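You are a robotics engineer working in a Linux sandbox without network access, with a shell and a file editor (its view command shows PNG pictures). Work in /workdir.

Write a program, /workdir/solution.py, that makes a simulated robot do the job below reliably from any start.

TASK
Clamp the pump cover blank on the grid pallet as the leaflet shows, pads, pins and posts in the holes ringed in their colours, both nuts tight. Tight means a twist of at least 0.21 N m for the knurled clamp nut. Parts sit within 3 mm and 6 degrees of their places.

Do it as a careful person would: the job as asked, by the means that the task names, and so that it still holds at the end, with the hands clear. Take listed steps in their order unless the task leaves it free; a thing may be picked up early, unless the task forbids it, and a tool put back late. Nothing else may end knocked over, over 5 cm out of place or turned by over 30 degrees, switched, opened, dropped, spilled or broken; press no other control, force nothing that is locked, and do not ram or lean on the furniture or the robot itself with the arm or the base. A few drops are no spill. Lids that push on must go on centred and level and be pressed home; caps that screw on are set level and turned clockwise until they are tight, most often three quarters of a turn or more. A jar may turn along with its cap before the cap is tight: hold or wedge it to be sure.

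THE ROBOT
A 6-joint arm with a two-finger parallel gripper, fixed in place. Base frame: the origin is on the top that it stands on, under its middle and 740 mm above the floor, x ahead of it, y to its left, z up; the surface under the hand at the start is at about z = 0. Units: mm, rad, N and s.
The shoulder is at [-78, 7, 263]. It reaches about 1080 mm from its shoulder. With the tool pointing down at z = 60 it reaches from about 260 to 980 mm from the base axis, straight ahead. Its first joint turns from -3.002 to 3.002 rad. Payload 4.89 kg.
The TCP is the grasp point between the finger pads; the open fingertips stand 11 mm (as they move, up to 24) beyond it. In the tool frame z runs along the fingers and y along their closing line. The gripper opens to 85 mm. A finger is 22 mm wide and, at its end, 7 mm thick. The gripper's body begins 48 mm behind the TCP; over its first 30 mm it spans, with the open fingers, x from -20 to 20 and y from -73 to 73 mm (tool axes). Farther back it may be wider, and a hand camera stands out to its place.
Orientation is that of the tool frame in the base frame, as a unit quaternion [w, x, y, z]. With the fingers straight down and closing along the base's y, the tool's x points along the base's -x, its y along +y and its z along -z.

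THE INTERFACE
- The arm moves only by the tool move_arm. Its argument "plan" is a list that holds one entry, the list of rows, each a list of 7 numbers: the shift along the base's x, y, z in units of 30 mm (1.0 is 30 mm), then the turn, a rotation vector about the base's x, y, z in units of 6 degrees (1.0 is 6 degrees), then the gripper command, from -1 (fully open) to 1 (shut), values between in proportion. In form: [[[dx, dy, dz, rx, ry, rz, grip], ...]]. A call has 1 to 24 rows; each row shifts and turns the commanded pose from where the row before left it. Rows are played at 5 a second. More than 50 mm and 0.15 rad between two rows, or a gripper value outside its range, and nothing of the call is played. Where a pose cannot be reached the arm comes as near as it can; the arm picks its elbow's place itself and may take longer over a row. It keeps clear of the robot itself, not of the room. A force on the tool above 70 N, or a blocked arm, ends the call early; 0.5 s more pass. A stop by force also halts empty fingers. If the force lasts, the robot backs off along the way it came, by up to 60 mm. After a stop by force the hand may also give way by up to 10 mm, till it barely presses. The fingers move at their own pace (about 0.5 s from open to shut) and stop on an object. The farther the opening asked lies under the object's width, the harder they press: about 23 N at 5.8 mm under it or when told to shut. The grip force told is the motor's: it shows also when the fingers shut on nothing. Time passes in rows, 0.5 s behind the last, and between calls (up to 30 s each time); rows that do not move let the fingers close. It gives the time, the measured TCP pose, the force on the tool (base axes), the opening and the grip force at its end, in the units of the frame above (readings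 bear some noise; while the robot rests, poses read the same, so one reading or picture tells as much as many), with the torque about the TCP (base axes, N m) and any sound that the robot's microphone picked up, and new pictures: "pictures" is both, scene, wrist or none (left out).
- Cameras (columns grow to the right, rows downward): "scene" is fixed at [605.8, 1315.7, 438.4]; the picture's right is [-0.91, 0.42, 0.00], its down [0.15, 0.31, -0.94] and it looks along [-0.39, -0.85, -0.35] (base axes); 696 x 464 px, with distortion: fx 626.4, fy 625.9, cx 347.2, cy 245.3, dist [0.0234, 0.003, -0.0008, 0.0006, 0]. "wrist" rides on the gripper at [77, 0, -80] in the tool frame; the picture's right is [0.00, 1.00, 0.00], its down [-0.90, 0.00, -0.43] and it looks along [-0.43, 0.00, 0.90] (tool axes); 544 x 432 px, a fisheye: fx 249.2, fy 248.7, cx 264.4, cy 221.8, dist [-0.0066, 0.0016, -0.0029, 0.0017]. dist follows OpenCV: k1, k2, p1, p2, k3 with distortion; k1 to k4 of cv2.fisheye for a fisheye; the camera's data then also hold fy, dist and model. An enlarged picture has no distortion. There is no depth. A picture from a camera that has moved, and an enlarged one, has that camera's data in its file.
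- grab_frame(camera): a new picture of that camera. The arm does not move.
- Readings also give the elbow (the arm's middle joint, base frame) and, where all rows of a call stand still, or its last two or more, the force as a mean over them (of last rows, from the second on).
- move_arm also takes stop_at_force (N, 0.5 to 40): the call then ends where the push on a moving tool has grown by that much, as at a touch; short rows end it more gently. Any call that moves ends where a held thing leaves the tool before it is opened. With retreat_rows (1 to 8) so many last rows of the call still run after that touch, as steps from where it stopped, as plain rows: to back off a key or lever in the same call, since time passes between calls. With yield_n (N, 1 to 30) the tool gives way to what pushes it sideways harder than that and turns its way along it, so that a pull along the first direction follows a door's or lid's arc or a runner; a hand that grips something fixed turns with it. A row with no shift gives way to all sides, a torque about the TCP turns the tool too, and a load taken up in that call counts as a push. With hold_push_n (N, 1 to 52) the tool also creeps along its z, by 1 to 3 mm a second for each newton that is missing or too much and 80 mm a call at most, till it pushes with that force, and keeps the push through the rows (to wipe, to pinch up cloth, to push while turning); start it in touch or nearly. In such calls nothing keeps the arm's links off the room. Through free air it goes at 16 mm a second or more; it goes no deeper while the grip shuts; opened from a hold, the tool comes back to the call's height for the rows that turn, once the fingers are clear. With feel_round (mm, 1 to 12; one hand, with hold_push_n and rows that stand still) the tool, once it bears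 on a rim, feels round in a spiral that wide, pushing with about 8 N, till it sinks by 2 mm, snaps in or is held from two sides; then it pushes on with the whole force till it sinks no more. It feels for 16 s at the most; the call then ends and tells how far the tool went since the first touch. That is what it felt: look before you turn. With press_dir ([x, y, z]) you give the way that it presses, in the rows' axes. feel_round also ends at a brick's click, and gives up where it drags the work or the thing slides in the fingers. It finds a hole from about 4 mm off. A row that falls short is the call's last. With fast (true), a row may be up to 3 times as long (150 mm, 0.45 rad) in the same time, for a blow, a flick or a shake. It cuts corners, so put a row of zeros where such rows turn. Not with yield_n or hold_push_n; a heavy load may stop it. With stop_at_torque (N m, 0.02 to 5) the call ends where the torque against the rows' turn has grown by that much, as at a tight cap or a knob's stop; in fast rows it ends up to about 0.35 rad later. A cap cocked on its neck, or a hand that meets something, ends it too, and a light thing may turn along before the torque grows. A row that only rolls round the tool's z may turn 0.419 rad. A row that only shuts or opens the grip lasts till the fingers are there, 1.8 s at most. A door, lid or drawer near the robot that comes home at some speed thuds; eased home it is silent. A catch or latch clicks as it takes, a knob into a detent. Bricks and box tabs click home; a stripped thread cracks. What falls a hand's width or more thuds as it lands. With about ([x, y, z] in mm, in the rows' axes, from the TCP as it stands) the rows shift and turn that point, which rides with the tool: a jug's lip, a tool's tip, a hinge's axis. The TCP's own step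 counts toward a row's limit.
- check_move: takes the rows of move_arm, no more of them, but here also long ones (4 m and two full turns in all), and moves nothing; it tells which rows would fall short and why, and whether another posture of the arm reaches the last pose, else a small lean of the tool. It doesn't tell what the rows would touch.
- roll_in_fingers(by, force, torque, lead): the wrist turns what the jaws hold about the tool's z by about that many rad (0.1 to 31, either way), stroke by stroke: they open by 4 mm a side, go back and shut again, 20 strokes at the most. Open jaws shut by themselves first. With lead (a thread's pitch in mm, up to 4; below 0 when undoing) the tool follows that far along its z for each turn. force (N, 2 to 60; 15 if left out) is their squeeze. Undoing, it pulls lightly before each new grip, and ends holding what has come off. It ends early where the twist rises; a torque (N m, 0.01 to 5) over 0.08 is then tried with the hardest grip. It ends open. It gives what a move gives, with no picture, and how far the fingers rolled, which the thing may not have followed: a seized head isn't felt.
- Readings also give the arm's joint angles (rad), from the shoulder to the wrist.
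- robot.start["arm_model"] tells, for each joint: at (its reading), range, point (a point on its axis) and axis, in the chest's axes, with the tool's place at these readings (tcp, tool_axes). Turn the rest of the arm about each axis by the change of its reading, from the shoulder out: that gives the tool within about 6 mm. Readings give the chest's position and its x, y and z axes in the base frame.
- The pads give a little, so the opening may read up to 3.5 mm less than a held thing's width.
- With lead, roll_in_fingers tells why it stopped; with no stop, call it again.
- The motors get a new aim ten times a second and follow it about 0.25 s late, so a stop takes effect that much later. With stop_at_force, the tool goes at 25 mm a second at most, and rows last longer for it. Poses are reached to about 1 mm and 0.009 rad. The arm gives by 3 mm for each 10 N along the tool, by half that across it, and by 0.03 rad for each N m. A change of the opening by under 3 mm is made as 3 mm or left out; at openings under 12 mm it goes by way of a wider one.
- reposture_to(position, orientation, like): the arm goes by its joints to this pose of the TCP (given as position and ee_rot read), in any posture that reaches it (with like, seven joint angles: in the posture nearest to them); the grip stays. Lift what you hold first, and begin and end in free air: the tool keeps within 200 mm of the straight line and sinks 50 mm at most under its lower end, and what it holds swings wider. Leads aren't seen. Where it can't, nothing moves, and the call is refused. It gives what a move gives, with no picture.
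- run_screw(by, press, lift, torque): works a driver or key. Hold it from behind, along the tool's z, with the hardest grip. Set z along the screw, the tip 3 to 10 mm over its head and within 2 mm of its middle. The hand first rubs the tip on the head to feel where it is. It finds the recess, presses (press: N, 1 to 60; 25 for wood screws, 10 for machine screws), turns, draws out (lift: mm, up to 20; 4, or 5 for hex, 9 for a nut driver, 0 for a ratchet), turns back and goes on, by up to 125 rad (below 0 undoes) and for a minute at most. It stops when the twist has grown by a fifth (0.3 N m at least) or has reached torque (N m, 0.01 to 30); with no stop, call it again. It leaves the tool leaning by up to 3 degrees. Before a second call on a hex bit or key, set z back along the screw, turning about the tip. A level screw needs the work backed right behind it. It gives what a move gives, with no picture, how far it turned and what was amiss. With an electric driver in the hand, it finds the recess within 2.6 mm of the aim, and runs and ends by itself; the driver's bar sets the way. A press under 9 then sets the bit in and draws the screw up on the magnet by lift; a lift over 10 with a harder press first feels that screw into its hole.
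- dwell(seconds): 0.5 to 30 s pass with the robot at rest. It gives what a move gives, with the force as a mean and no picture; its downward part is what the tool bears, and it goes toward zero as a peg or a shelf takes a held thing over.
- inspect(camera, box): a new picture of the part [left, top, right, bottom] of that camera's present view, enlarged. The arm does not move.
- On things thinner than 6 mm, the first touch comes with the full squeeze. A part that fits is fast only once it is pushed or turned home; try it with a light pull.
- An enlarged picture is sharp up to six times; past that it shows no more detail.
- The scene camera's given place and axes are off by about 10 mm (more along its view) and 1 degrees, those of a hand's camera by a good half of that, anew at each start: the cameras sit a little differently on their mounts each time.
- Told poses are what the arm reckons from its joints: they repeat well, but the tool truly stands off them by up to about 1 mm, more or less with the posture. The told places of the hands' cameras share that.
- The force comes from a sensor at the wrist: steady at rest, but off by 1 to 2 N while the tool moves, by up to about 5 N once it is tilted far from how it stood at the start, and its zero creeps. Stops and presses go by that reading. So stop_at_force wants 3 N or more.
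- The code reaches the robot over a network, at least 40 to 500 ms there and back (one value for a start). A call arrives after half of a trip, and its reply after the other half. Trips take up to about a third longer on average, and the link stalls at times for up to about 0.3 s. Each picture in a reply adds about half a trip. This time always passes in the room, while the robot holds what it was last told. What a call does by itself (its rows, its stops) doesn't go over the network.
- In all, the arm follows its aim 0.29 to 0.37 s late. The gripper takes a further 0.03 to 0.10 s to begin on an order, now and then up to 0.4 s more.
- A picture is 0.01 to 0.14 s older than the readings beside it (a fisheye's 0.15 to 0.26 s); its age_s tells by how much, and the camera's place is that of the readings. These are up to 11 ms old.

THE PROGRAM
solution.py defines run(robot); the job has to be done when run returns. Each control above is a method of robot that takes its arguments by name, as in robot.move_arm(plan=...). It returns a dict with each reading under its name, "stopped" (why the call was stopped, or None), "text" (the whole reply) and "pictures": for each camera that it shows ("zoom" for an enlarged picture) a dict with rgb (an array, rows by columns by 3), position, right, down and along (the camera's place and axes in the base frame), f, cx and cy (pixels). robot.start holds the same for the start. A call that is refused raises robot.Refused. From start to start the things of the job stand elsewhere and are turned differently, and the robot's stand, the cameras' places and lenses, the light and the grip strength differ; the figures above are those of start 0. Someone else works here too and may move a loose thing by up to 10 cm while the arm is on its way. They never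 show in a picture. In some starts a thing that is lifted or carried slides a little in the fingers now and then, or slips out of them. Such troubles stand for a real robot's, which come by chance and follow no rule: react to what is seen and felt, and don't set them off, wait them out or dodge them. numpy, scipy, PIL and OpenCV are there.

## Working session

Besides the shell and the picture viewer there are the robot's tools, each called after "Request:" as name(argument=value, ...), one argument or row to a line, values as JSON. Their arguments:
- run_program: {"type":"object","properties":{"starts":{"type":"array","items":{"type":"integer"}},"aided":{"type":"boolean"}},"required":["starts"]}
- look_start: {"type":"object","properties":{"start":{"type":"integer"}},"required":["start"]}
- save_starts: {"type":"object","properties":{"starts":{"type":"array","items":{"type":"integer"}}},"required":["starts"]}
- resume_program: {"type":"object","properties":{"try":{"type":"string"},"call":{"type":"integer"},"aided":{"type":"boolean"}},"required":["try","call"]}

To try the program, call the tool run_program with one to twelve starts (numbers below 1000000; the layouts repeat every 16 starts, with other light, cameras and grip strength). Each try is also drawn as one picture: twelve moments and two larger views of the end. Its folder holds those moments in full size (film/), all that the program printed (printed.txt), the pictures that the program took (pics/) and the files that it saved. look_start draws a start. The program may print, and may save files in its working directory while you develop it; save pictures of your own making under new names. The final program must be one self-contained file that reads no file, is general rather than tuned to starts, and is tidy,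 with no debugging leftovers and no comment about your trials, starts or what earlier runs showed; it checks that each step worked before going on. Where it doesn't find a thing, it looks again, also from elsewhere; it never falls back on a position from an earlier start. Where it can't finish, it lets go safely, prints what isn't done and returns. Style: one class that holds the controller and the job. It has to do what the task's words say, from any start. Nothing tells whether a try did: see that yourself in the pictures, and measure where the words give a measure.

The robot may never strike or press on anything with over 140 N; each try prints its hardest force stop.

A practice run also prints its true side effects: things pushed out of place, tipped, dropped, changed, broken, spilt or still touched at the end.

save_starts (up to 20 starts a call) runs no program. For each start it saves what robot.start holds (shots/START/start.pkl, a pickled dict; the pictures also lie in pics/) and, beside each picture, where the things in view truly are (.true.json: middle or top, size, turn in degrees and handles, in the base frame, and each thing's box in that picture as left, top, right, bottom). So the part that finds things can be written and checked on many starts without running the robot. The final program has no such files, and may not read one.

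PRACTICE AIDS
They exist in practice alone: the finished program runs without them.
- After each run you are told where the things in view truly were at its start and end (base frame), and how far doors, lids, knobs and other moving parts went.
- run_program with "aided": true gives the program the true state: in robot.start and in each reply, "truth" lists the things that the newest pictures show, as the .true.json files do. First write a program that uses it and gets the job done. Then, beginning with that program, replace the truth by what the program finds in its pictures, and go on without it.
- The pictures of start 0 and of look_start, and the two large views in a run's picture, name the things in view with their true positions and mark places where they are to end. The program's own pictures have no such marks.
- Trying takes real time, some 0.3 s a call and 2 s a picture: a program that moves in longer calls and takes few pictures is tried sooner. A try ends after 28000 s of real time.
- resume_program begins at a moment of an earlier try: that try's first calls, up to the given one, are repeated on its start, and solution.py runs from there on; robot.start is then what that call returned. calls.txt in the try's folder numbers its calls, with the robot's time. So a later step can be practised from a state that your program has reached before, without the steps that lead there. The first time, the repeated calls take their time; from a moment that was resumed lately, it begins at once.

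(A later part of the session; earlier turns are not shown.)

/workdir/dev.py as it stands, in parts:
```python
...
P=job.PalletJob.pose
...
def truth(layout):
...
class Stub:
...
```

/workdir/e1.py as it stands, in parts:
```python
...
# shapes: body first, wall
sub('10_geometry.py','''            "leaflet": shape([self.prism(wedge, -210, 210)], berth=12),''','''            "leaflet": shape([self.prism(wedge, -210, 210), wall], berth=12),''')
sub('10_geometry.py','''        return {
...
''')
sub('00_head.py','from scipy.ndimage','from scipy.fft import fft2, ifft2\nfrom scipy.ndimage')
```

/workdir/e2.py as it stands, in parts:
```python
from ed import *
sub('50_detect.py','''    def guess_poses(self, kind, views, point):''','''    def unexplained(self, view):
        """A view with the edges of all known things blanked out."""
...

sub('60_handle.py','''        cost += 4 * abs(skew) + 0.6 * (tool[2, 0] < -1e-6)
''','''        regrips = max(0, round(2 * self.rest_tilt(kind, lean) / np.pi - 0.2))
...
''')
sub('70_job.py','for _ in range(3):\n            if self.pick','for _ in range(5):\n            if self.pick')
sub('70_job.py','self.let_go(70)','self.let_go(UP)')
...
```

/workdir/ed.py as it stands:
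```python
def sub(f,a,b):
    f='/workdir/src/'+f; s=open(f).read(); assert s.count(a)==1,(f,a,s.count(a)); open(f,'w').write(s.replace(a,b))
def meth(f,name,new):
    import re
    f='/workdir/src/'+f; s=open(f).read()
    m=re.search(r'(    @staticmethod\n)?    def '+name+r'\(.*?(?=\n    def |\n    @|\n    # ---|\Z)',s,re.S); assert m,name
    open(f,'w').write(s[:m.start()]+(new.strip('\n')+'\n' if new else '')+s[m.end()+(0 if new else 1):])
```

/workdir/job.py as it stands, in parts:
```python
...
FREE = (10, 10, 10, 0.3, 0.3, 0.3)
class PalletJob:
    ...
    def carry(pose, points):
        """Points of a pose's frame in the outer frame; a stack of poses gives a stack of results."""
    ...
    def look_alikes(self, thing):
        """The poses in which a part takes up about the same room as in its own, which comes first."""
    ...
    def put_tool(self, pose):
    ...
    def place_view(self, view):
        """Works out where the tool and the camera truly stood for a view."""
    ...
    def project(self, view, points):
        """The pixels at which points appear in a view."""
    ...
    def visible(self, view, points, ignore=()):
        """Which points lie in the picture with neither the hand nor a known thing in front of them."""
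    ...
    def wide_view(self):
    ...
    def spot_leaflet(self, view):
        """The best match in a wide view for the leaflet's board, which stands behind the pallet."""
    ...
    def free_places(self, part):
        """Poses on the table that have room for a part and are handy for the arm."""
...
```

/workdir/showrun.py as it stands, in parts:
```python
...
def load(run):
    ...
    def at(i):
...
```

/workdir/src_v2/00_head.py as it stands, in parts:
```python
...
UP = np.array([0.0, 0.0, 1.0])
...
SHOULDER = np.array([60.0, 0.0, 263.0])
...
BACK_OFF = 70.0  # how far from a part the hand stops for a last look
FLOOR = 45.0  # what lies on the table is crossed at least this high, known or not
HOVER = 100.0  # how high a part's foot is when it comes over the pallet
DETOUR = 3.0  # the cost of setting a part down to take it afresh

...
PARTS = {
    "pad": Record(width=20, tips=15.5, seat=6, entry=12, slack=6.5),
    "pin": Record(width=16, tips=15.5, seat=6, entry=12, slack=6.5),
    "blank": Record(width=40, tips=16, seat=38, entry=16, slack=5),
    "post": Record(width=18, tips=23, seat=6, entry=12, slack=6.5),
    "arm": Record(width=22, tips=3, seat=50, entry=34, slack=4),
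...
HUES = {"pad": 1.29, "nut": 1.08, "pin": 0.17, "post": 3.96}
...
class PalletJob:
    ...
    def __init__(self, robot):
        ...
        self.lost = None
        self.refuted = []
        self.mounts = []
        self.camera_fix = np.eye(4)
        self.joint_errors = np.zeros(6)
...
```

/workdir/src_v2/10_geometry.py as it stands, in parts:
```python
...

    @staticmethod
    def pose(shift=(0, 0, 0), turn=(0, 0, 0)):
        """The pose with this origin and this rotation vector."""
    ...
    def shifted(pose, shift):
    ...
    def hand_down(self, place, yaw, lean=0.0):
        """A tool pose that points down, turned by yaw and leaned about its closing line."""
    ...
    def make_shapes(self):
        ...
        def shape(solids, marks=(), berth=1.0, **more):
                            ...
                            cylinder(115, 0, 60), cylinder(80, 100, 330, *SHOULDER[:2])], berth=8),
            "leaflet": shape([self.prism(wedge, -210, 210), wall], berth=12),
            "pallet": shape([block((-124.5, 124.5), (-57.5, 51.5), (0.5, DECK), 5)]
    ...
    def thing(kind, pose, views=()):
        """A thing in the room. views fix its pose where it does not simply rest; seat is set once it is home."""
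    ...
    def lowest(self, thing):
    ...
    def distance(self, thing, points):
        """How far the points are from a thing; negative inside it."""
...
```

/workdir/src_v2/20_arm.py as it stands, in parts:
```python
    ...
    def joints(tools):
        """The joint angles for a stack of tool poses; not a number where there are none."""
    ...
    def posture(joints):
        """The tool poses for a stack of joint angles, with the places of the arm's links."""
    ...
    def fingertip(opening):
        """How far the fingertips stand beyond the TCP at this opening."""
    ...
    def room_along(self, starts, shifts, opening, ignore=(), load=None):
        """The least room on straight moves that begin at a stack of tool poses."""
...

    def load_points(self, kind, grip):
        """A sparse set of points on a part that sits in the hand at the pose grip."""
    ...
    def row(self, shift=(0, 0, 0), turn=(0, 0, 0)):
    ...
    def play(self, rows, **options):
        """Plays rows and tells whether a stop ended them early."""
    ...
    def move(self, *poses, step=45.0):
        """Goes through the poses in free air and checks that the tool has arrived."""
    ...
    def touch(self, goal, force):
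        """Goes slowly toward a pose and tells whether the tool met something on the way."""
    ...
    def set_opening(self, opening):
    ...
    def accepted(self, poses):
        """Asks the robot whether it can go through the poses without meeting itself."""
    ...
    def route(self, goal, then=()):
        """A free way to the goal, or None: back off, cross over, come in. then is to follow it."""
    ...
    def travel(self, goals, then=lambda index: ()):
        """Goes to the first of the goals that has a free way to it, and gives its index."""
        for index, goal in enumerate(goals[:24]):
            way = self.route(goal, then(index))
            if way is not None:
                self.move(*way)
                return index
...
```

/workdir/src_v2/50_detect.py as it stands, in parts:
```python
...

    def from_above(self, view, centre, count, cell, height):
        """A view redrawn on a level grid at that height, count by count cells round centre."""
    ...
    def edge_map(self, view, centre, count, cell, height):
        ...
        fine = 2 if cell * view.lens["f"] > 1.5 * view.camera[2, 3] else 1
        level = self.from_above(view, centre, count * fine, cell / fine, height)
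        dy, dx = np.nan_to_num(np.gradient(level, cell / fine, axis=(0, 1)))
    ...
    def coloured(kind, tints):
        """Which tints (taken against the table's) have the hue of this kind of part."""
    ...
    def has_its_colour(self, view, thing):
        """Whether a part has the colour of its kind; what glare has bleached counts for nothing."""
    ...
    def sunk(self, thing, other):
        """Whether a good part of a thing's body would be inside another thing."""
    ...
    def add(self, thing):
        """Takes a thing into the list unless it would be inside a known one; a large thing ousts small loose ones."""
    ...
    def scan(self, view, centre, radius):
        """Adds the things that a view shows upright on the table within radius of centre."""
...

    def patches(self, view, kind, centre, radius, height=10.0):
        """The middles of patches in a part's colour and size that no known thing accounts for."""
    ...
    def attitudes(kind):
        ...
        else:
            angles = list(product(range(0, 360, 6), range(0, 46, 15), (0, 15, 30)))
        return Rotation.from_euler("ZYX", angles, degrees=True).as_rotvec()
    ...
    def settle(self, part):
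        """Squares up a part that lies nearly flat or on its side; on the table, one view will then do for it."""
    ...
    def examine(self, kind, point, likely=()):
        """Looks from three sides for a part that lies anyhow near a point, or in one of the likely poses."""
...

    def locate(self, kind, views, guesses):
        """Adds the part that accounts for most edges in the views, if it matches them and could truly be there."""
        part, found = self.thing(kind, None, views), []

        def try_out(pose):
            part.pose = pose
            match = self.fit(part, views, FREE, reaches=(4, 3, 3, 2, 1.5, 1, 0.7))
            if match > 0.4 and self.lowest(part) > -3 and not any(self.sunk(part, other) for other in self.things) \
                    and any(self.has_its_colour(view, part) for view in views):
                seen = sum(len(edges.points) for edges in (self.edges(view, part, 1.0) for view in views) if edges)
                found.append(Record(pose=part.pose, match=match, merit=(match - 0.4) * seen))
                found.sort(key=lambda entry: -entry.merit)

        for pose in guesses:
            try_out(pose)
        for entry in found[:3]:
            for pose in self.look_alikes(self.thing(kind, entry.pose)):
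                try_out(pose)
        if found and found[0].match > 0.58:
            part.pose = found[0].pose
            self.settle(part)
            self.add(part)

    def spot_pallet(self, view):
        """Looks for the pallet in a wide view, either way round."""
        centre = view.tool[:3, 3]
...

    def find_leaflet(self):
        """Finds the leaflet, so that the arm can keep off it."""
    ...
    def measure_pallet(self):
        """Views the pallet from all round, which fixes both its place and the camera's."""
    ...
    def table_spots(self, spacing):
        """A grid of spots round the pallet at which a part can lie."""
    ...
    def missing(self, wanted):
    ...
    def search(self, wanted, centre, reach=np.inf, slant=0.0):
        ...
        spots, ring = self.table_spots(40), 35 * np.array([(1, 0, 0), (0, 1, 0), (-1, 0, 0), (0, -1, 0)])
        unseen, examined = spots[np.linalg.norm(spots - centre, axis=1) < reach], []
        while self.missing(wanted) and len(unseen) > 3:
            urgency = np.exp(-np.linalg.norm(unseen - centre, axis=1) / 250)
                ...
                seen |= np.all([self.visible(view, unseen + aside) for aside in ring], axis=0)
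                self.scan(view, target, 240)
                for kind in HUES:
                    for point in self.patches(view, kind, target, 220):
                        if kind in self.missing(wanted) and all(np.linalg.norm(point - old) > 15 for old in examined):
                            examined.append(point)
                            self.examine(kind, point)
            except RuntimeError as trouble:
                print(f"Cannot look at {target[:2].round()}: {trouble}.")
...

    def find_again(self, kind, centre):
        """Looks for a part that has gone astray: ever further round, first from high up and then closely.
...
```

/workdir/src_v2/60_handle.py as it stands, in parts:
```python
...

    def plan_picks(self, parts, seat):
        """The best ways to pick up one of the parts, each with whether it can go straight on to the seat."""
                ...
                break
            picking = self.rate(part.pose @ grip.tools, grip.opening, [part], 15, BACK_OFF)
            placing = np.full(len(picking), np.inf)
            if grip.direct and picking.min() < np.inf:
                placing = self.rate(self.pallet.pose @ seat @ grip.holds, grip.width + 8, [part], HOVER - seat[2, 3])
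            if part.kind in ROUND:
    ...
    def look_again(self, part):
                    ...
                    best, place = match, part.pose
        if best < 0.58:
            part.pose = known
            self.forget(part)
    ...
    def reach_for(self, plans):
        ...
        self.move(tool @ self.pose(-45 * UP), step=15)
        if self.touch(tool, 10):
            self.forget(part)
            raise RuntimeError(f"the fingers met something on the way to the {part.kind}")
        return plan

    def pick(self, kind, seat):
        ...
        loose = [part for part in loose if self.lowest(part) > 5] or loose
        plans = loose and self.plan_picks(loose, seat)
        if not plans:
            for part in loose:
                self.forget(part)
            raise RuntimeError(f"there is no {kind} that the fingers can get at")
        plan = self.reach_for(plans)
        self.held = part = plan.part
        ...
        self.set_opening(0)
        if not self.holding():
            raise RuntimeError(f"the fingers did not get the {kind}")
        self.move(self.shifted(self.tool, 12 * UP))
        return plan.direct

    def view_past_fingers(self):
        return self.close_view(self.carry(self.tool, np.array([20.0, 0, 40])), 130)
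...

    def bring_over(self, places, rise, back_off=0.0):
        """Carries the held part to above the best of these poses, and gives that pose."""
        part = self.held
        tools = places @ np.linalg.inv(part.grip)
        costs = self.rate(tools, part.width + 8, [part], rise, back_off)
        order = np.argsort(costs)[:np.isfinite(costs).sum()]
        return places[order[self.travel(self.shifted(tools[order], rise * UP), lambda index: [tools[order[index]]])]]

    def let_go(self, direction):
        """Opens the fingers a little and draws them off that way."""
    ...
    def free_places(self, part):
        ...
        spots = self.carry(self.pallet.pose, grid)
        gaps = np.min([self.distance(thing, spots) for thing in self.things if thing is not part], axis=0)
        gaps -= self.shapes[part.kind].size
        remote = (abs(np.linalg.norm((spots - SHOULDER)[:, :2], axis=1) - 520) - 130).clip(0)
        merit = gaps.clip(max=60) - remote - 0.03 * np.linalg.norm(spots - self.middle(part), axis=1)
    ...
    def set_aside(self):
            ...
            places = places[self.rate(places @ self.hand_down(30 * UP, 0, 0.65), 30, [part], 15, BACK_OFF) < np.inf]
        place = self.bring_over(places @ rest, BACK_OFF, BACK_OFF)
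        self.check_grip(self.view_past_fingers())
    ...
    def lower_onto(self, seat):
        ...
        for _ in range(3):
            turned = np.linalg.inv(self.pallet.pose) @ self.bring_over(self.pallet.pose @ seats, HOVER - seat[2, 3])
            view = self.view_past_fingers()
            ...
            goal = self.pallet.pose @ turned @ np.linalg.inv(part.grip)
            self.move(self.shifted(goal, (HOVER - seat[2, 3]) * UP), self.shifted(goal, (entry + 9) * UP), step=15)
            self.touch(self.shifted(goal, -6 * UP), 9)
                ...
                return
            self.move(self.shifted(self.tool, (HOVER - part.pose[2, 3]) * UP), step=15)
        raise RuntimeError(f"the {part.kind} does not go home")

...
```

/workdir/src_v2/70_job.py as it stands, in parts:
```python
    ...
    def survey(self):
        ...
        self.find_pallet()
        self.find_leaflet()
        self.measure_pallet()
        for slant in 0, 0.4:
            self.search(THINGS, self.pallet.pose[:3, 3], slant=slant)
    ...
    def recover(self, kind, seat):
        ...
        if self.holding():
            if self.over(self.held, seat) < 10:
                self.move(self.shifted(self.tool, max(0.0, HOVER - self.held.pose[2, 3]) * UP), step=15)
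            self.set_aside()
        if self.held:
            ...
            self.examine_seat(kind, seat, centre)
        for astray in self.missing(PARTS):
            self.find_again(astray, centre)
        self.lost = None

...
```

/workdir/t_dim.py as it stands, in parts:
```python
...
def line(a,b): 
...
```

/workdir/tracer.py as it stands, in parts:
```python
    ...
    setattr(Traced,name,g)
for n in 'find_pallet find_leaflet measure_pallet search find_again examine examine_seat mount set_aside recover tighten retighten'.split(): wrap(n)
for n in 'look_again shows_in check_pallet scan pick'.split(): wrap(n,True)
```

View /workdir/t.png

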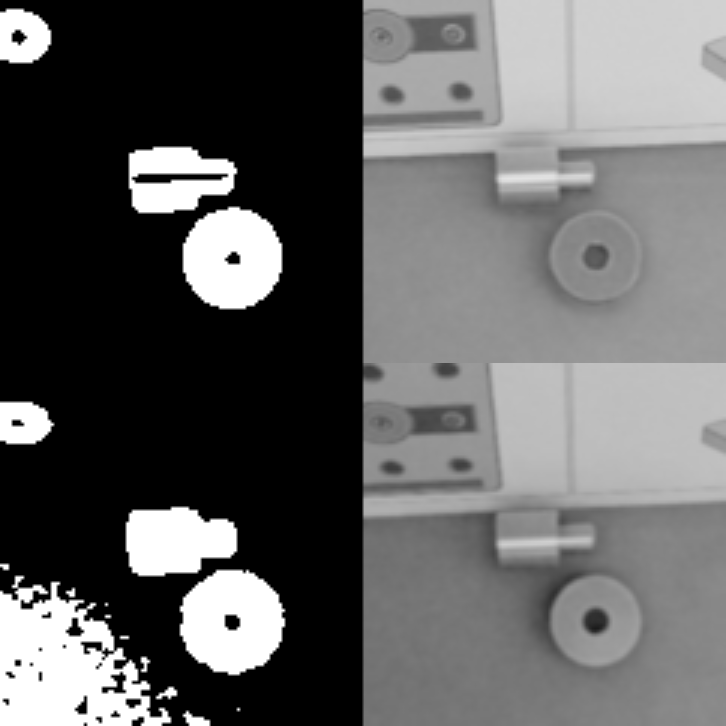

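```bash
cd /workdir && cat > t_lf.py <<'E'
from showrun import *
import glob
np.set_printoptions(precision=1,suppress=True,linewidth=200)
for d in sorted(glob.glob('runs/02[012]_*')):
    r=os.path.basename(d); j,at,log=load(r); n=int(r.split('start')[1])
    T=[t for t in truth(n%16) if t.kind=='leaflet']
    if not T: continue
    T=T[0].pose
    k=[i for i,e in enumerate(log) if any(t[0]=='leaflet' for t in e['things'])][0]-1
    v=at(k); at(20); old=[t for t in j.things if t.kind=='leaflet'][0].pose
    j.place_view(v); sc,new=j.spot_leaflet(v)
    def e(P_):
        D=np.linalg.inv(T)@P_; return j.carry(D,np.array([(-96.5,0,-210),(-96.5,0,210)]))[:,0]+96.5, D[2,3].round()
    print(r,k,'old',e(old),'new',e(new.pose),round(sc,2))
E
python3 t_lf.py
```

```text
020_start1 4 old (array([8.7, 4.8]), np.float64(-7.0)) new (array([-0.4,  2.8]), np.float64(-1.0)) 0.43
020_start11 4 old (array([-7. , 18.4]), np.float64(14.0)) new (array([1.8, 1.8]), np.float64(1.0)) 0.43
020_start15 4 old (array([-0.3, -0.7]), np.float64(-3.0)) new (array([ 3.1, -0.1]), np.float64(2.0)) 0.45
020_start2 3 old (array([11.1,  5.8]), np.float64(-7.0)) new (array([0.1, 1.9]), np.float64(-1.0)) 0.47
020_start3 4 old (array([10.9, 10.9]), np.float64(13.0)) new (array([-0.1,  3.3]), np.float64(-1.0)) 0.39
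020_start7 4 old (array([4.6, 4.4]), np.float64(-1.0)) new (array([1.5, 1.2]), np.float64(-2.0)) 0.46
020_start9 4 old (array([ 0.1, -3.8]), np.float64(6.0)) new (array([1. , 0.8]), np.float64(-3.0)) 0.42
021_start16 4 old (array([-2.2, -1.2]), np.float64(-12.0)) new (array([4.6, 0.3]), np.float64(-2.0)) 0.43
021_start20 4 old (array([-0.4, -4.9]), np.float64(-1.0)) new (array([1.1, 0.2]), np.float64(-1.0)) 0.43
021_start21 4 old (array([2.5, 2.8]), np.float64(1.0)) new (array([2.3, 3.1]), np.float64(3.0)) 0.45
021_start24 4 old (array([5.4, 3.2]), np.float64(-2.0)) new (array([0.2, 4.6]), np.float64(0.0)) 0.39
021_start25 4 old (array([-1.3, -2.5]), np.float64(-13.0)) new (array([2.2, 0.2]), np.float64(-4.0)) 0.45
021_start31 4 old (array([-2.4, 29.9]), np.float64(4.0)) new (array([ 2.5, -0.9]), np.float64(2.0)) 0.41
022_start18 4 old (array([4.8, 3.6]), np.float64(2.0)) new (array([ 2.2, -0.3]), np.float64(-2.0)) 0.42
022_start19 4 old (array([7.1, 8.7]), np.float64(6.0)) new (array([3.8, 0.9]), np.float64(-2.0)) 0.43
022_start22 4 old (array([-3. ,  3.2]), np.float64(-0.0)) new (array([-2.4,  2.7]), np.float64(0.0)) 0.44
022_start23 4 old (array([  4.9, -10.8]), np.float64(-5.0)) new (array([5.1, 1.5]), np.float64(-2.0)) 0.47
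```

```bash
cd /workdir && cat > p1.py <<'E'
from ed import *
sub('00_head.py','''HOVER = 100.0  # how high a part's foot is when it comes over the pallet
''','''CARRY = 26.0  # how high over the table a part is carried, so that it would not fall far
HOVER = 18.0  # how far above its entry a part stops for a last look
''')
sub('00_head.py','''        self.refuted = []
''','''        self.refuted = []
        self.misses = []
''')
sub('10_geometry.py','wall], berth=12)','wall], berth=6)')
meth('20_arm.py','load_points','''
    def load_points(self, kind, pose):
        """A sparse set of points on the rims and faces of a part in that pose."""
        points = np.vstack([self.shapes[kind].corners * (share, share, 1) for share in (1, 0.7, 0.4, 0.1)])
        return self.carry(pose, points[np.unique((points / 9).round(), axis=0, return_index=True)[1]])
''')
meth('20_arm.py','sweep','''
    def sweep(self, start, end, count=1):
        """At least count tool poses on the way from start to end, with all joints turning evenly."""
        first, last = self.joints(np.array([start, end]))
        if np.isnan(first + last).any():
            return None
        count = max(count, np.linalg.norm(end[:3, 3] - start[:3, 3]) / 25, abs(last - first).max() / 0.1)
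        return self.posture(np.linspace(first, last, int(count) + 2)[1:]).tools

    @staticmethod
    def cheapest_way(costs, start, end):
        """The cells of a grid of costs that make the cheapest way from start to end; None if there is none."""
        steps = np.array([step for step in product((-1, 0, 1), repeat=2) if any(step)])
        lengths = np.linalg.norm(steps, axis=1)[:, None, None]
        left = np.full(costs.shape, np.inf)
        left[end] = 0
        for _ in range(2 * sum(costs.shape)):
            padded = np.pad(left, 1, constant_values=np.inf)
            onward = np.array([np.roll(padded, -step, (0, 1))[1:-1, 1:-1] for step in steps]) + lengths * costs
            left = np.minimum(left, onward.min(0))
        way, best = [start], steps[onward.argmin(0)]
        while way[-1] != end and left[start] < np.inf:
            way.append(tuple(way[-1] + best[way[-1]]))
        return np.array(way) if way[-1] == end else None

    def ground_way(self, start, end):
        """Level points for the held part from start to end, round other things rather than over them."""
        cell, margin = 14.0, 12
        corner = np.minimum(start, end)[:2] - margin * cell
        first, last = (tuple(((point[:2] - corner) / cell).round().astype(int)) for point in (start, end))
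        spots = corner + cell * np.moveaxis(np.indices(np.maximum(first, last) + margin), 0, 2)
        gaps = self.gaps(np.insert(spots, 2, 10, axis=2), self.held) - self.shapes[self.held.kind].size
        cramp = (330 - np.linalg.norm(spots - SHOULDER[:2], axis=2)).clip(0)
        cells = self.cheapest_way(3 - 2 * np.tanh(gaps / 16) + cramp / 20, first, last)
        inner = gaussian_filter1d(corner + cell * cells, 1.5, axis=0, mode="nearest")[1:-1]
        return np.vstack([start[:2], inner, end[:2]])

    def low_route(self, goal, then=()):
        """A free way to the goal on which the held part stays low, or None. then is to follow it."""
        part, ends = self.held, np.array([self.tool, goal])
        load = self.load_points(part.kind, part.grip)
        middle = self.carry(part.grip, self.shapes[part.kind].middle[None])
        ground = self.ground_way(*self.carry(ends, middle)[:, 0]) @ [1, 1j]
        tools = self.sweep(self.tool, goal, len(ground) - 2)
        if tools is None:
            return None
        tools = np.vstack([ends[:1], tools])
        ground = np.interp(np.linspace(0, 1, len(tools)), np.linspace(0, 1, len(ground)), ground)
        tools[:, :2, 3] += np.c_[ground.real, ground.imag] - self.carry(tools, middle)[:, 0, :2]
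        heights = CARRY + np.arange(-2, 18) * 8.0
        lifts = heights - self.carry(tools, load)[..., 2].min(1, keepdims=True)
        grid = self.shifted(np.repeat(tools[:, None], len(heights), axis=1), lifts[..., None] * UP)
        room = self.room(grid.reshape(-1, 4, 4), self.reading["width"], load=load).reshape(lifts.shape)
        first, last = ((index, abs(lifts[index]).argmin()) for index in (0, len(tools) - 1))
        onward = 2.0 * np.arange(len(tools))[:, None] - 1
        least = np.minimum(room[first] + onward, room[last] + onward[::-1]).clip(max=5)
        cramp = np.maximum(14 - room, CARRY - heights).clip(0)
        cells = self.cheapest_way(np.where(room > least, 1 + heights / 40 + cramp ** 2 / 4, np.inf), first, last)
        if cells is None or min(room[first], room[last]) < -10 or max(abs(lifts[first]), abs(lifts[last])) > 8:
            return None
        way = [*grid[tuple(cells[1:-1].T)], goal]
        return way if self.accepted(way + list(then)) else None
''')
sub('20_arm.py','''            way = self.route(goal, then(index))
            if way is not None:
''','''            way = (self.held and self.low_route(goal, then(index))) or self.route(goal, then(index))
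            if way:
''')
sub('10_geometry.py','''    @staticmethod
    def hidden(''','''    def gaps(self, points, part):
        """How far the points are from the nearest thing other than this part."""
        return np.min([self.distance(thing, points) for thing in self.things if thing is not part], axis=0)

    @staticmethod
    def hidden(''')
sub('60_handle.py','''        gaps = np.min([self.distance(thing, spots) for thing in self.things if thing is not part], axis=0)
        gaps -= self.shapes[part.kind].size
''','''        gaps = self.gaps(spots, part) - self.shapes[part.kind].size
''')
meth('60_handle.py','bring_over','''
    def bring_over(self, places, rise, back_off=0.0):
        """Carries the held part to that far above the best of these poses, and gives that pose."""
        part = self.held
        tools = places @ np.linalg.inv(part.grip)
        costs = self.rate(tools, part.width + 8, [part], BACK_OFF, back_off)
        order = np.argsort(costs)[:np.isfinite(costs).sum()]
        return places[order[self.travel(self.shifted(tools[order], rise * UP), lambda index: [tools[order[index]]])]]
''')
sub('60_handle.py','self.bring_over(places @ rest, BACK_OFF, BACK_OFF)','self.bring_over(places @ rest, CARRY, BACK_OFF)')
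sub('60_handle.py','[part], HOVER - seat[2, 3])','[part], BACK_OFF)')
sub('60_handle.py','self.bring_over(self.pallet.pose @ seats, HOVER - seat[2, 3])','self.bring_over(self.pallet.pose @ seats, entry + HOVER)')
sub('60_handle.py','self.move(self.shifted(goal, (HOVER - seat[2, 3]) * UP), self','self.move(self.shifted(goal, (entry + HOVER) * UP), self')
sub('60_handle.py','''            self.move(self.shifted(self.tool, (HOVER - part.pose[2, 3]) * UP), step=15)
''','''            self.lift_clear()
''')
sub('70_job.py','''            if self.over(self.held, seat) < 10:
                self.move(self.shifted(self.tool, max(0.0, HOVER - self.held.pose[2, 3]) * UP), step=15)
''','''            self.lift_clear()
''')
sub('60_handle.py','''        self.move(self.shifted(self.tool, 12 * UP))
        return plan.direct
''','''        self.lift_clear()
        return plan.direct

    def lift_clear(self):
        """Raises the held part straight off the table, or out of whatever it is in or on."""
        part = self.held
        rise = 12 if self.lowest(part) < 3 else PARTS[part.kind].entry + HOVER
        self.move(self.shifted(self.tool, rise * UP), step=15)
''')
# closing check and misses
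sub('60_handle.py','''            picking = self.rate(part.pose @ grip.tools, grip.opening, [part], 15, BACK_OFF)
            placing = np.full(len(picking), np.inf)
''','''            picking = self.rate_pick(part, grip)
            placing = np.full(len(picking), np.inf)
''')
sub('60_handle.py','''    def plan_picks(''','''    def rate_pick(self, part, grip):
        """What it costs to take a part by each turn of a grip; one like a grip that has missed costs more."""
        tools = part.pose @ grip.tools
        costs = self.rate(tools, grip.opening, [part], 15, BACK_OFF)
        for opening in np.arange(grip.width, grip.opening - 8, 12):
            free = costs < np.inf
            costs[free] += np.where(self.room(tools[free], opening, [part]) > -3, 0, np.inf)
        for miss in self.misses:
            aside = np.linalg.inv(miss) @ tools
            costs += 4 * ((np.linalg.norm(aside[:, :3, 3], axis=1) < 12) & (abs(aside[:, 1, 1] * aside[:, 2, 2]) > 0.9))
        return costs

    def plan_picks(''')
sub('60_handle.py','''        if self.touch(tool, 10):
            self.forget(part)
''','''        if self.touch(tool, 10):
            self.misses.append(tool)
            self.forget(part)
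''')
sub('60_handle.py','''        if not self.holding():
            raise RuntimeError(f"the fingers did not get the {kind}")
''','''        if not self.holding():
            self.misses.append(self.tool)
            raise RuntimeError(f"the fingers did not get the {kind}")
''')
sub('60_handle.py','''        plans = loose and self.plan_picks(loose, seat)
        if not plans:
            for part in loose:
                self.forget(part)
            raise RuntimeError(f"there is no {kind} that the fingers can get at")
''','''        if not loose:
            raise RuntimeError(f"there is no {kind} to be found")
        plans = self.plan_picks(loose, seat)
        if not plans:
            self.drag_clear(loose[0])
            raise RuntimeError(f"the {kind} had to be dragged clear")
''')
sub('60_handle.py','''    def view_past_fingers(''','''    def drag_clear(self, part):
        """Drags a part that the fingers cannot get round to a freer place, with their shut tips on its top."""
        body = self.carry(part.pose, self.shapes[part.kind].solids[0].corners)
        top = np.r_[body[:, :2].mean(0), body[:, 2].max()]
        points = self.load_points(part.kind, self.shifted(part.pose, 3 * UP))
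        pulls = np.array([length * np.array([np.cos(angle), np.sin(angle), 0])
                          for length in (20, 35, 50) for angle in np.arange(16) * np.pi / 8])
        passing = np.min([self.gaps(points + share * pulls[:, None], part).min(1) for share in (0.3, 0.6, 1)], axis=0)
        pulls = pulls[passing > min(self.gaps(points, part).min(), 1) - 1.5]
        pulls = pulls[np.argsort(-self.gaps(top + 20 * UP + pulls, part) + 0.05 * np.linalg.norm(pulls, axis=1))]
        tools = np.array([self.hand_down(top + (x, y, 0), yaw, lean) @ self.pose((11 * np.sign(lean), 0, -self.fingertip(0)))
                          for yaw in np.arange(24) * np.pi / 12 for lean in (0, 0.3, -0.3, 0.6, -0.6)
                          for x, y in product((0, 5, -5), repeat=2)])
        costs = self.rate(tools, 0, [part], 15, BACK_OFF) + 0.05 * np.linalg.norm(self.carry(tools, 24 * UP[None])[:, 0] - top, axis=1)
        tools = tools[np.argsort(costs)[:min(np.isfinite(costs).sum(), 60)]]
        ways = [(tool, pull) for pull in pulls[:12] for tool in tools[self.room_along(tools, pull, 0, [part]) > 0][:2]]
        try:
            self.set_opening(0)
            tool, pull = ways[self.travel([tool @ self.pose(-BACK_OFF * UP) for tool, _ in ways])]
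            self.move(self.shifted(tool, 8 * UP), step=15)
            self.touch(self.shifted(tool, -12 * UP), 5)
            self.play([self.row()] * 4 + [self.row(pull / 14)] * 14, hold_push_n=4, press_dir=[0, 0, -1])
            self.move(self.shifted(self.tool, 8 * UP), self.shifted(self.tool, 8 * UP) @ self.pose(-BACK_OFF * UP), step=15)
            part.pose = self.shifted(part.pose, pull)
        finally:
            self.forget(part)

    def view_past_fingers(''')
# threshold
sub('60_handle.py','''        if best < 0.58:
''','''        if best < (0.42 if np.linalg.norm((place - known)[:3, 3]) < 2.5 else 0.58):
''')
# leaflet
meth('50_detect.py','spot_leaflet','''
    def spot_leaflet(self, views):
        """Notes the leaflet, whose board stands behind the pallet, where wide views show it best."""
        corners = np.array([(-210, -96.5, 0), (210, -96.5, 0), (210, 38.5, 265), (-210, 38.5, 265)])
        sides = np.roll(corners, -1, axis=0) - corners
        points = (corners + sides * np.linspace(0.03, 0.97, 12)[:, None, None]).reshape(-1, 3)
        inward = np.tile(np.roll(sides / np.linalg.norm(sides, axis=1, keepdims=True), -1, axis=0), (12, 1))
        flat = self.shifted(self.pallet.pose, -self.pallet.pose[2, 3] * UP)
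        best = np.array([0.0, 330.0, 0.0])
        for spans, counts, depth in ((220, 130, 0.35), (37, 33, 21), 8), ((14, 10, 0.04), (9, 11, 9), 3):
            places = best + np.array(list(product(*(np.linspace(-a, a, n) for a, n in zip(spans, counts)))))
            poses = np.tile(np.eye(4), (len(places), 1, 1))
            poses[:, :3, :3] = Rotation.from_rotvec(places[:, 2:] * UP).as_matrix()
            poses[:, :2, 3] = places[:, :2]
            scores = 0
            for view in views:
                self.place_view(view)
                inner, outer = (self.sample(view, self.carry(flat @ poses, points + side * depth * inward))
                                for side in (1, -1))
                scores += np.nan_to_num(np.tanh(3 * (inner - outer)[..., 0])).mean(1)
            best = places[scores.argmax()]
        pose = flat @ poses[scores.argmax()] @ self.pose(turn=np.pi / 2 * UP) @ self.pose(turn=(np.pi / 2, 0, 0))
        if scores.max() > 0.25 * len(views):
            self.things = [thing for thing in self.things if thing.kind != "leaflet"] + [self.thing("leaflet", pose)]
''')
meth('50_detect.py','find_leaflet','''
    def view_leaflet(self):
        """Takes wide views of the room behind the pallet."""
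        views = []
        for along, turn in (0, 0), (60, 0.4), (-60, -0.4):
            self.travel([self.pallet.pose @ self.hand_down((along, back, 470), turn + spin - np.pi / 2)
                         for back in (150, 100) for spin in (0, 0.3, -0.3)])
            views.append(self.wide_view())
        return views
''')
sub('70_job.py','''        self.find_leaflet()
        self.measure_pallet()
''','''        views = self.view_leaflet()
        self.spot_leaflet(views)
        self.measure_pallet()
        self.spot_leaflet(views)
''')
meth('50_detect.py','from_above','''
    def sample(self, view, points):
        """What a view shows at a grid of points; not a number outside the picture."""
        pixels = self.project(view, points).astype(np.float32)
        return cv2.remap(view.image, pixels, None, cv2.INTER_LINEAR, borderValue=(np.nan,) * 3)

    @staticmethod
    def level_grid(centre, count, cell, height):
        """count by count points round centre at that height."""
        xs, ys = (middle + (np.arange(count) - (count - 1) / 2) * cell for middle in centre[:2])
        return np.dstack([*np.meshgrid(xs, ys), np.full((count, count), height)])
''')
sub('50_detect.py','level = self.from_above(view, centre, count * fine, cell / fine, height)','level = self.sample(view, self.level_grid(centre, count * fine, cell / fine, height))')
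meth('50_detect.py','patches','''
    def patches(self, view, centre, radius):
        """The kinds and middles of patches in a part's colour and size that no known thing accounts for."""
        points = self.level_grid(centre, radius + 1, 2.0, 4.0)
        plain = [thing for thing in self.things if thing.kind not in (*HUES, "leaflet", "stand")]
        shown = self.visible(view, points.reshape(-1, 3), plain).reshape(points.shape[:2])
        tints, found = self.sample(view, points), []
        for kind in HUES if shown.any() else ():
            mask = (self.coloured(kind, tints - np.median(tints[shown], axis=0)) & shown).astype(np.uint8)
            for operation, size in (cv2.MORPH_CLOSE, 3), (cv2.MORPH_OPEN, 5):
                mask = cv2.morphologyEx(mask, operation, cv2.getStructuringElement(cv2.MORPH_ELLIPSE, (size, size)))
            count, labels = cv2.connectedComponents(mask)
            spots = (points[labels == label] for label in range(1, count))
            found += [(kind, patch.mean(0)) for patch in spots if 30 < len(patch) < 600]
        return found
''')
sub('50_detect.py','''                self.scan(view, target, 240)
                for kind in HUES:
                    for point in self.patches(view, kind, target, 220):
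                        if kind in self.missing(wanted) and all(np.linalg.norm(point - old) > 15 for old in examined):
                            examined.append(point)
                            self.examine(kind, point)
''','''                if self.lost:
                    self.review(view)
                self.scan(view, target, 240)
                for kind, point in self.patches(view, target, 220):
                    if kind in self.missing(wanted) and all(np.linalg.norm(point - old) > 15 for old in examined[kind]):
                        examined[kind].append(point)
                        self.examine(kind, point)
''')
sub('50_detect.py','''        unseen, examined = spots[np.linalg.norm(spots - centre, axis=1) < reach], []
''','''        unseen, examined = spots[np.linalg.norm(spots - centre, axis=1) < reach], {kind: [] for kind in HUES}
''')
sub('50_detect.py','''    def patches(''','''    def review(self, view):
        """Strikes from the list the loose parts whose places a view shows to be empty."""
        for part in self.things:
            edges = part.kind in PARTS and part.seat is None and self.edges(view, part, 1.0)
            if edges and edges.share > 0.8:
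                known = part.pose
                if self.fit(part, [view], (1.5, 1.5, 0.5, 0.005, 0.005, 0.03)) < 0.35:
                    self.things = [thing for thing in self.things if thing is not part]
                part.pose = known

    def patches(''')
meth('50_detect.py','find_again','''
    def find_again(self, centre):
        """Looks for the parts that have gone astray: ever further round, first from high up and then closely.

        The last round looks at a slant, and gives what a close view has refuted another chance.
        """
        spots = self.table_spots(80)
        spots = spots[np.argsort(np.linalg.norm(spots - centre, axis=1))]
        for reach, slant, close in (220, 0, spots[:9]), (np.inf, 0, spots[9:30]), (np.inf, 0.4, []):
            if slant and self.missing(PARTS):
                self.refuted = []
            self.search(PARTS, centre, reach, slant)
            for spot in close:
                try:
                    for kind in self.missing(PARTS):
                        self.examine(kind, spot)
                except RuntimeError as trouble:
                    print(f"Cannot look at {spot[:2].round()}: {trouble}.")
''')
sub('70_job.py','''        for astray in self.missing(PARTS):
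            self.find_again(astray, centre)
''','''        self.find_again(centre)
''')
E
python3 p1.py && ./build.sh && sed -i 's/find_pallet find_leaflet/find_pallet view_leaflet drag_clear/' tracer.py && time python3 t_dbg.py 022_start23 blank 69
```

```text
1606 job.py
[ 453.96 -230.2    30.67] [ 444. -221.   66.] 37
0 e4 tilt33 -> m0.38 [0.78 0.27 0.7 ] 35.0 sunk [] [] col [True, True, True] [0.35, 0.4, 0.4]
1 e4 tilt33 -> m0.29 [0.84 0.09 1.82] 34.0 sunk [] [] col [True, True, True] [0.32, 0.31, 0.26]
2 e2 tilt33 -> m0.34 [ 1.06  1.53 -0.57] 32.0 sunk [] [] col [True, True, True] [0.32, 0.34, 0.37]
3 e5 tilt21 -> m0.19 [2.89 0.13 2.19] 22.0 sunk [] ['pad'] col [True, True, True] [0.23, 0.16, 0.18]
4 e5 tilt30 -> m0.15 [ 0.89 -1.72  3.05] 30.0 sunk [] [] col [True, True, True] [0.13, 0.17, 0.16]
5 e4 tilt33 -> m0.33 [ 1.17 -0.01  0.89] 35.0 sunk [] [] col [True, True, True] [0.31, 0.32, 0.36]
6 e4 tilt30 -> m0.28 [ 0.89  3.07 -1.29] 30.0 sunk [] [] col [True, True, True] [0.24, 0.24, 0.35]
7 e6 tilt41 -> m0.24 [ 0.56  0.07 -5.75] 43.0 sunk [] [] col [True, True, True] [0.26, 0.29, 0.17]
real	0m7.115s
user	0m7.233s
sys	0m0.408s
```

```bash
cd /workdir && cat > p2.py <<'E'
from ed import *
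meth('50_detect.py','locate','''
    def locate(self, kind, views, guesses):
        """Adds the part that accounts for most edges in the views, if it matches them and could truly be there."""
        part, found = self.thing(kind, None, views), []

        def try_out(pose):
            part.pose = pose
            match = self.fit(part, views, FREE, reaches=(4, 3, 3, 2, 1.5, 1, 0.7))
            if match > 0.25 and self.lowest(part) > -3 and not any(self.sunk(part, other) for other in self.things) \\
                    and any(self.has_its_colour(view, part) for view in views):
                seen = sum(len(edges.points) for edges in (self.edges(view, part, 1.0) for view in views) if edges)
                found.append(Record(pose=part.pose, match=match, merit=(match - 0.4) * seen))

        for pose in guesses:
            try_out(pose)
        for count in 3, 1:
            for entry in sorted(found, key=lambda entry: -entry.match)[:count]:
                for pose in self.look_alikes(self.thing(kind, entry.pose)):
                    try_out(pose)
        best = max(found, key=lambda entry: entry.merit, default=None)
        if best and best.match > 0.55:
            part.pose = best.pose
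            self.settle(part)
            self.add(part)
''')
sub('50_detect.py','range(0, 46, 15), (0, 15, 30)))','range(0, 76, 15), (0, 15, 30)))')
E
python3 p2.py && ./build.sh && time python3 t_loc.py 022_start23 blank 69 && cat > t_pa.py <<'E'
from showrun import *
np.set_printoptions(precision=0,suppress=True,linewidth=200)
for r,idx in ('022_start18',(28,46,55,18,19)),('020_start2',(16,17,18,19)),('021_start24',(16,17,18,19)):
  j,at,log=load(r)
  for i in idx:
    v=at(i); d=v.camera[:3,:3]@[(272-v.lens['cx'])/v.lens['f'],(272-v.lens['cy'])/v.lens['f'],1]; c=v.camera[:3,3]-d*v.camera[2,3]/d[2]
    t0=time.time(); j.lost=1; n=len(j.things); old=list(j.things); j.review(v); gone=[(t.kind,j.middle(t)) for t in old if not any(t is x for x in j.things)]; j.scan(v,c,240)
    out=[]
    for k,p in j.patches(v,c,220):
        T=min([t for t in v.truth],key=lambda t:np.linalg.norm(t['centre']-p)); out.append((k,NAMES.get(T['name']),round(np.linalg.norm((T['centre']-p)[:2])),T['tilt']))
    print(r,i,f'{time.time()-t0:.1f}s',out,'gone',gone)
E
python3 t_pa.py
```

```text
1607 job.py
blank 69 at [ 454. -230.   31.] 18s truth [([444.0, -221.0, 66.0], 37)] found [(array([ 444.18, -220.79,   66.06]), np.float64(37.0), 0.69)]
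022_start18 28 3.4s [('pad', 'pad', 3, 90), ('nut', 'pad', 3, 90), ('pin', 'pin', 1, 90), ('pin', 'pad', 59, 0)] gone [('pin', array([ 598., -259.,   24.])), ('nut', array([ 551., -315.,    7.]))]
022_start18 46 3.3s [('pad', 'pad', 3, 90), ('nut', 'pad', 3, 90), ('pin', 'pin', 1, 90)] gone [('pin', array([ 598., -259.,   24.])), ('nut', array([ 551., -315.,    7.]))]
022_start18 55 3.2s [('pad', 'pad', 3, 90), ('nut', 'pad', 3, 90), ('pin', 'pin', 1, 90)] gone [('pin', array([ 598., -259.,   24.])), ('nut', array([ 551., -315.,    7.]))]
022_start18 18 3.3s [('post', 'post', 2, 90)] gone []
022_start18 19 2.8s [('post', 'post', 1, 90)] gone []
020_start2 16 3.3s [('pin', 'pad', 62, 0)] gone []
020_start2 17 3.2s [] gone []
020_start2 18 3.4s [('post', 'post', 1, 90)] gone []
020_start2 19 2.7s [('post', 'post', 2, 90)] gone []
021_start24 16 2.9s [('pad', 'pad', 11, 90), ('nut', 'pad', 11, 90), ('pin', 'pin', 18, 0)] gone []
021_start24 17 3.4s [] gone []
021_start24 18 2.6s [('pad', 'pad', 52, 90), ('pad', 'pad', 4, 90), ('nut', 'pad', 52, 90), ('nut', 'pad', 4, 90)] gone []
021_start24 19 2.6s [('pad', 'pad', 8, 90), ('nut', 'pad', 8, 90)] gone []
real	0m18.781s
user	0m19.042s
sys	0m0.288s
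```

```bash
cd /workdir && cat t_plan.py; cat > t_low.py <<'E'
import sys; from dev import *
np.set_printoptions(precision=0,suppress=True,linewidth=200)
class J(job.PalletJob):
    def move(s,*poses,step=45):
        if s.held and len(poses)>2: s.ways.append((s.held.kind,np.array(poses)@s.held.grip))
        s.put_tool(poses[-1])
    def low_route(s,*a):
        t0=time.time(); w=super().low_route(*a); s.out.append(f"{'low%d'%len(w) if w else 'NONE'}/{time.time()-t0:.1f}s"); return w
def sim(L):
    j=J(Stub(0)); j.things=j.things[:1]+truth(L); j.pallet=[t for t in j.things if t.kind=='pallet'][0]; j.ways=[]; j.out=[]
    start=[(t.kind,t.pose.copy()) for t in j.things]
    for kind,seat in j.seats():
        for rnd in range(3):
            loose=[t for t in j.things if t.kind==kind and t.seat is None]
            if not loose: break
            p=j.plan_picks(loose,seat)[0]; j.put_tool(p.part.pose@p.tool); j.held=part=p.part; part.grip=np.linalg.inv(p.hold); part.width=p.grip.width; j.reading=dict(width=part.width)
            j.lift_clear(); j.out.append(kind)
            if p.direct:
                seats=np.array([seat@P(turn=k*np.pi/12*UP) for k in range(24 if kind in job.ROUND else 1)])
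                pl=j.bring_over(j.pallet.pose@seats,job.PARTS[kind].entry+job.HOVER); part.pose=pl; part.seat=seat; j.held=None; break
            pl=j.bring_over(j.free_places(part),job.CARRY,job.BACK_OFF); part.pose=pl; j.held=None; j.out.append('aside')
    print(L,' '.join(j.out))
    im=np.full((500,800,3),255,np.uint8); inv=np.linalg.inv(j.pallet.pose); px=lambda p:(j.carry(inv,p)[:,:2]*[.8,-.8]+[400,300]).astype(np.int32)
    for k,T in start:
        for so in j.shapes[k].solids[:1 if k=='leaflet' else 9]: cv2.polylines(im,[cv2.convexHull(px(j.carry(T,so.corners)))],True,(0,0,0))
    for k,w in j.ways:
        q=px(w[:,:3,3])
        for a,b,z in zip(q,q[1:],w[:,2,3]): cv2.line(im,tuple(a.tolist()),tuple(b.tolist()),(255,0,0) if z<36 else (0,160,0) if z<62 else (0,160,255) if z<105 else (0,0,255),2)
    cv2.putText(im,str(L),(5,25),0,0.8,(0,0,0),2); return im
ims=[sim(int(a)) for a in sys.argv[1:]]
cv2.imwrite('t.png',np.vstack([np.hstack(ims[i:i+2]) for i in range(0,len(ims)-1,2)]))
E
time python3 t_low.py 0 3 10 13
```

```text
import os; os.environ['OMP_NUM_THREADS']=os.environ['OPENBLAS_NUM_THREADS']='1'
from dev import *
import sys, multiprocessing as mp
def world(n):
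    j=job.PalletJob(Stub(n)); T=truth(n); j.things+=T; j.pallet=[t for t in T if t.kind=='pallet'][0]
    for t in T:
        if t.truth.get('tilt',0)>10:
            a={2:np.radians(-103),8:np.radians(135),12:np.pi}[n]; 
            t.pose=P(t.truth['centre'],a*UP)@P(turn=(0,np.radians(t.truth['tilt']),0))@P(-j.shapes[t.kind].middle)
    return j
def one(n):
    j=world(n); o=f'{n}: '; t0=time.time()
    for kind,seat in j.seats():
        plans=j.plan_picks([t for t in j.things if t.kind==kind and t.seat is None],seat)
        if not plans:
            t=[t for t in j.things if t.kind==kind and t.seat is None][0]; o+=f'NONE {kind} {t.pose[:2,3]} '
        else:
            p=plans[0]; t=p.part; lean=np.degrees(p.grip.lean)
            if lean>1 or not p.direct: o+=f"{kind}{t.pose[:2,3].round()} {lean:.0f}{'' if p.direct else ' aside'}{' end' if p.grip.width>60 else ''}{' op %.0f'%p.grip.opening} c{p.cost:.1f} n{len(plans)}; "
        t.pose=j.pallet.pose@seat; t.seat=seat
    return o+f't{time.time()-t0:.0f}'
if __name__=='__main__':
    with mp.Pool(2) as p: print('\n'.join(p.map(one,[int(x) for x in sys.argv[1:]] or range(16))))
0 pad low13/0.0s pad low12/0.0s pad low13/0.0s pin low13/0.1s pin low24/0.1s blank low25/0.2s post low17/0.1s post low19/0.1s arm low36/0.1s arm low23/0.1s washer low25/0.1s washer low18/0.1s nut low21/0.1s nut low17/0.1s
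3 pad low24/0.1s pad low16/0.0s pad low28/0.1s pin low6/0.0s pin low31/0.1s blank low30/0.2s post low11/0.0s post low48/0.1s arm low32/0.1s arm low34/0.1s washer low13/0.0s washer low13/0.0s nut low21/0.1s nut low13/0.0s
10 pad low34/0.1s pad low17/0.0s pad low15/0.1s pin low12/0.0s pin low15/0.1s blank low23/0.1s post low8/0.0s post low37/0.1s arm low36/0.1s arm low19/0.1s washer low20/0.1s washer low12/0.0s nut low14/0.1s nut low14/0.1s
13 pad low28/0.1s pad low28/0.1s pad low44/0.1s pin low11/0.0s pin low14/0.0s blank low24/0.2s post low12/0.0s post low44/0.1s arm low48/0.2s arm low13/0.1s aside arm low28/0.1s washer low13/0.0s washer low16/0.1s nut low14/0.1s nut low13/0.1s
real	0m36.395s
user	0m43.010s
sys	0m0.344s
```

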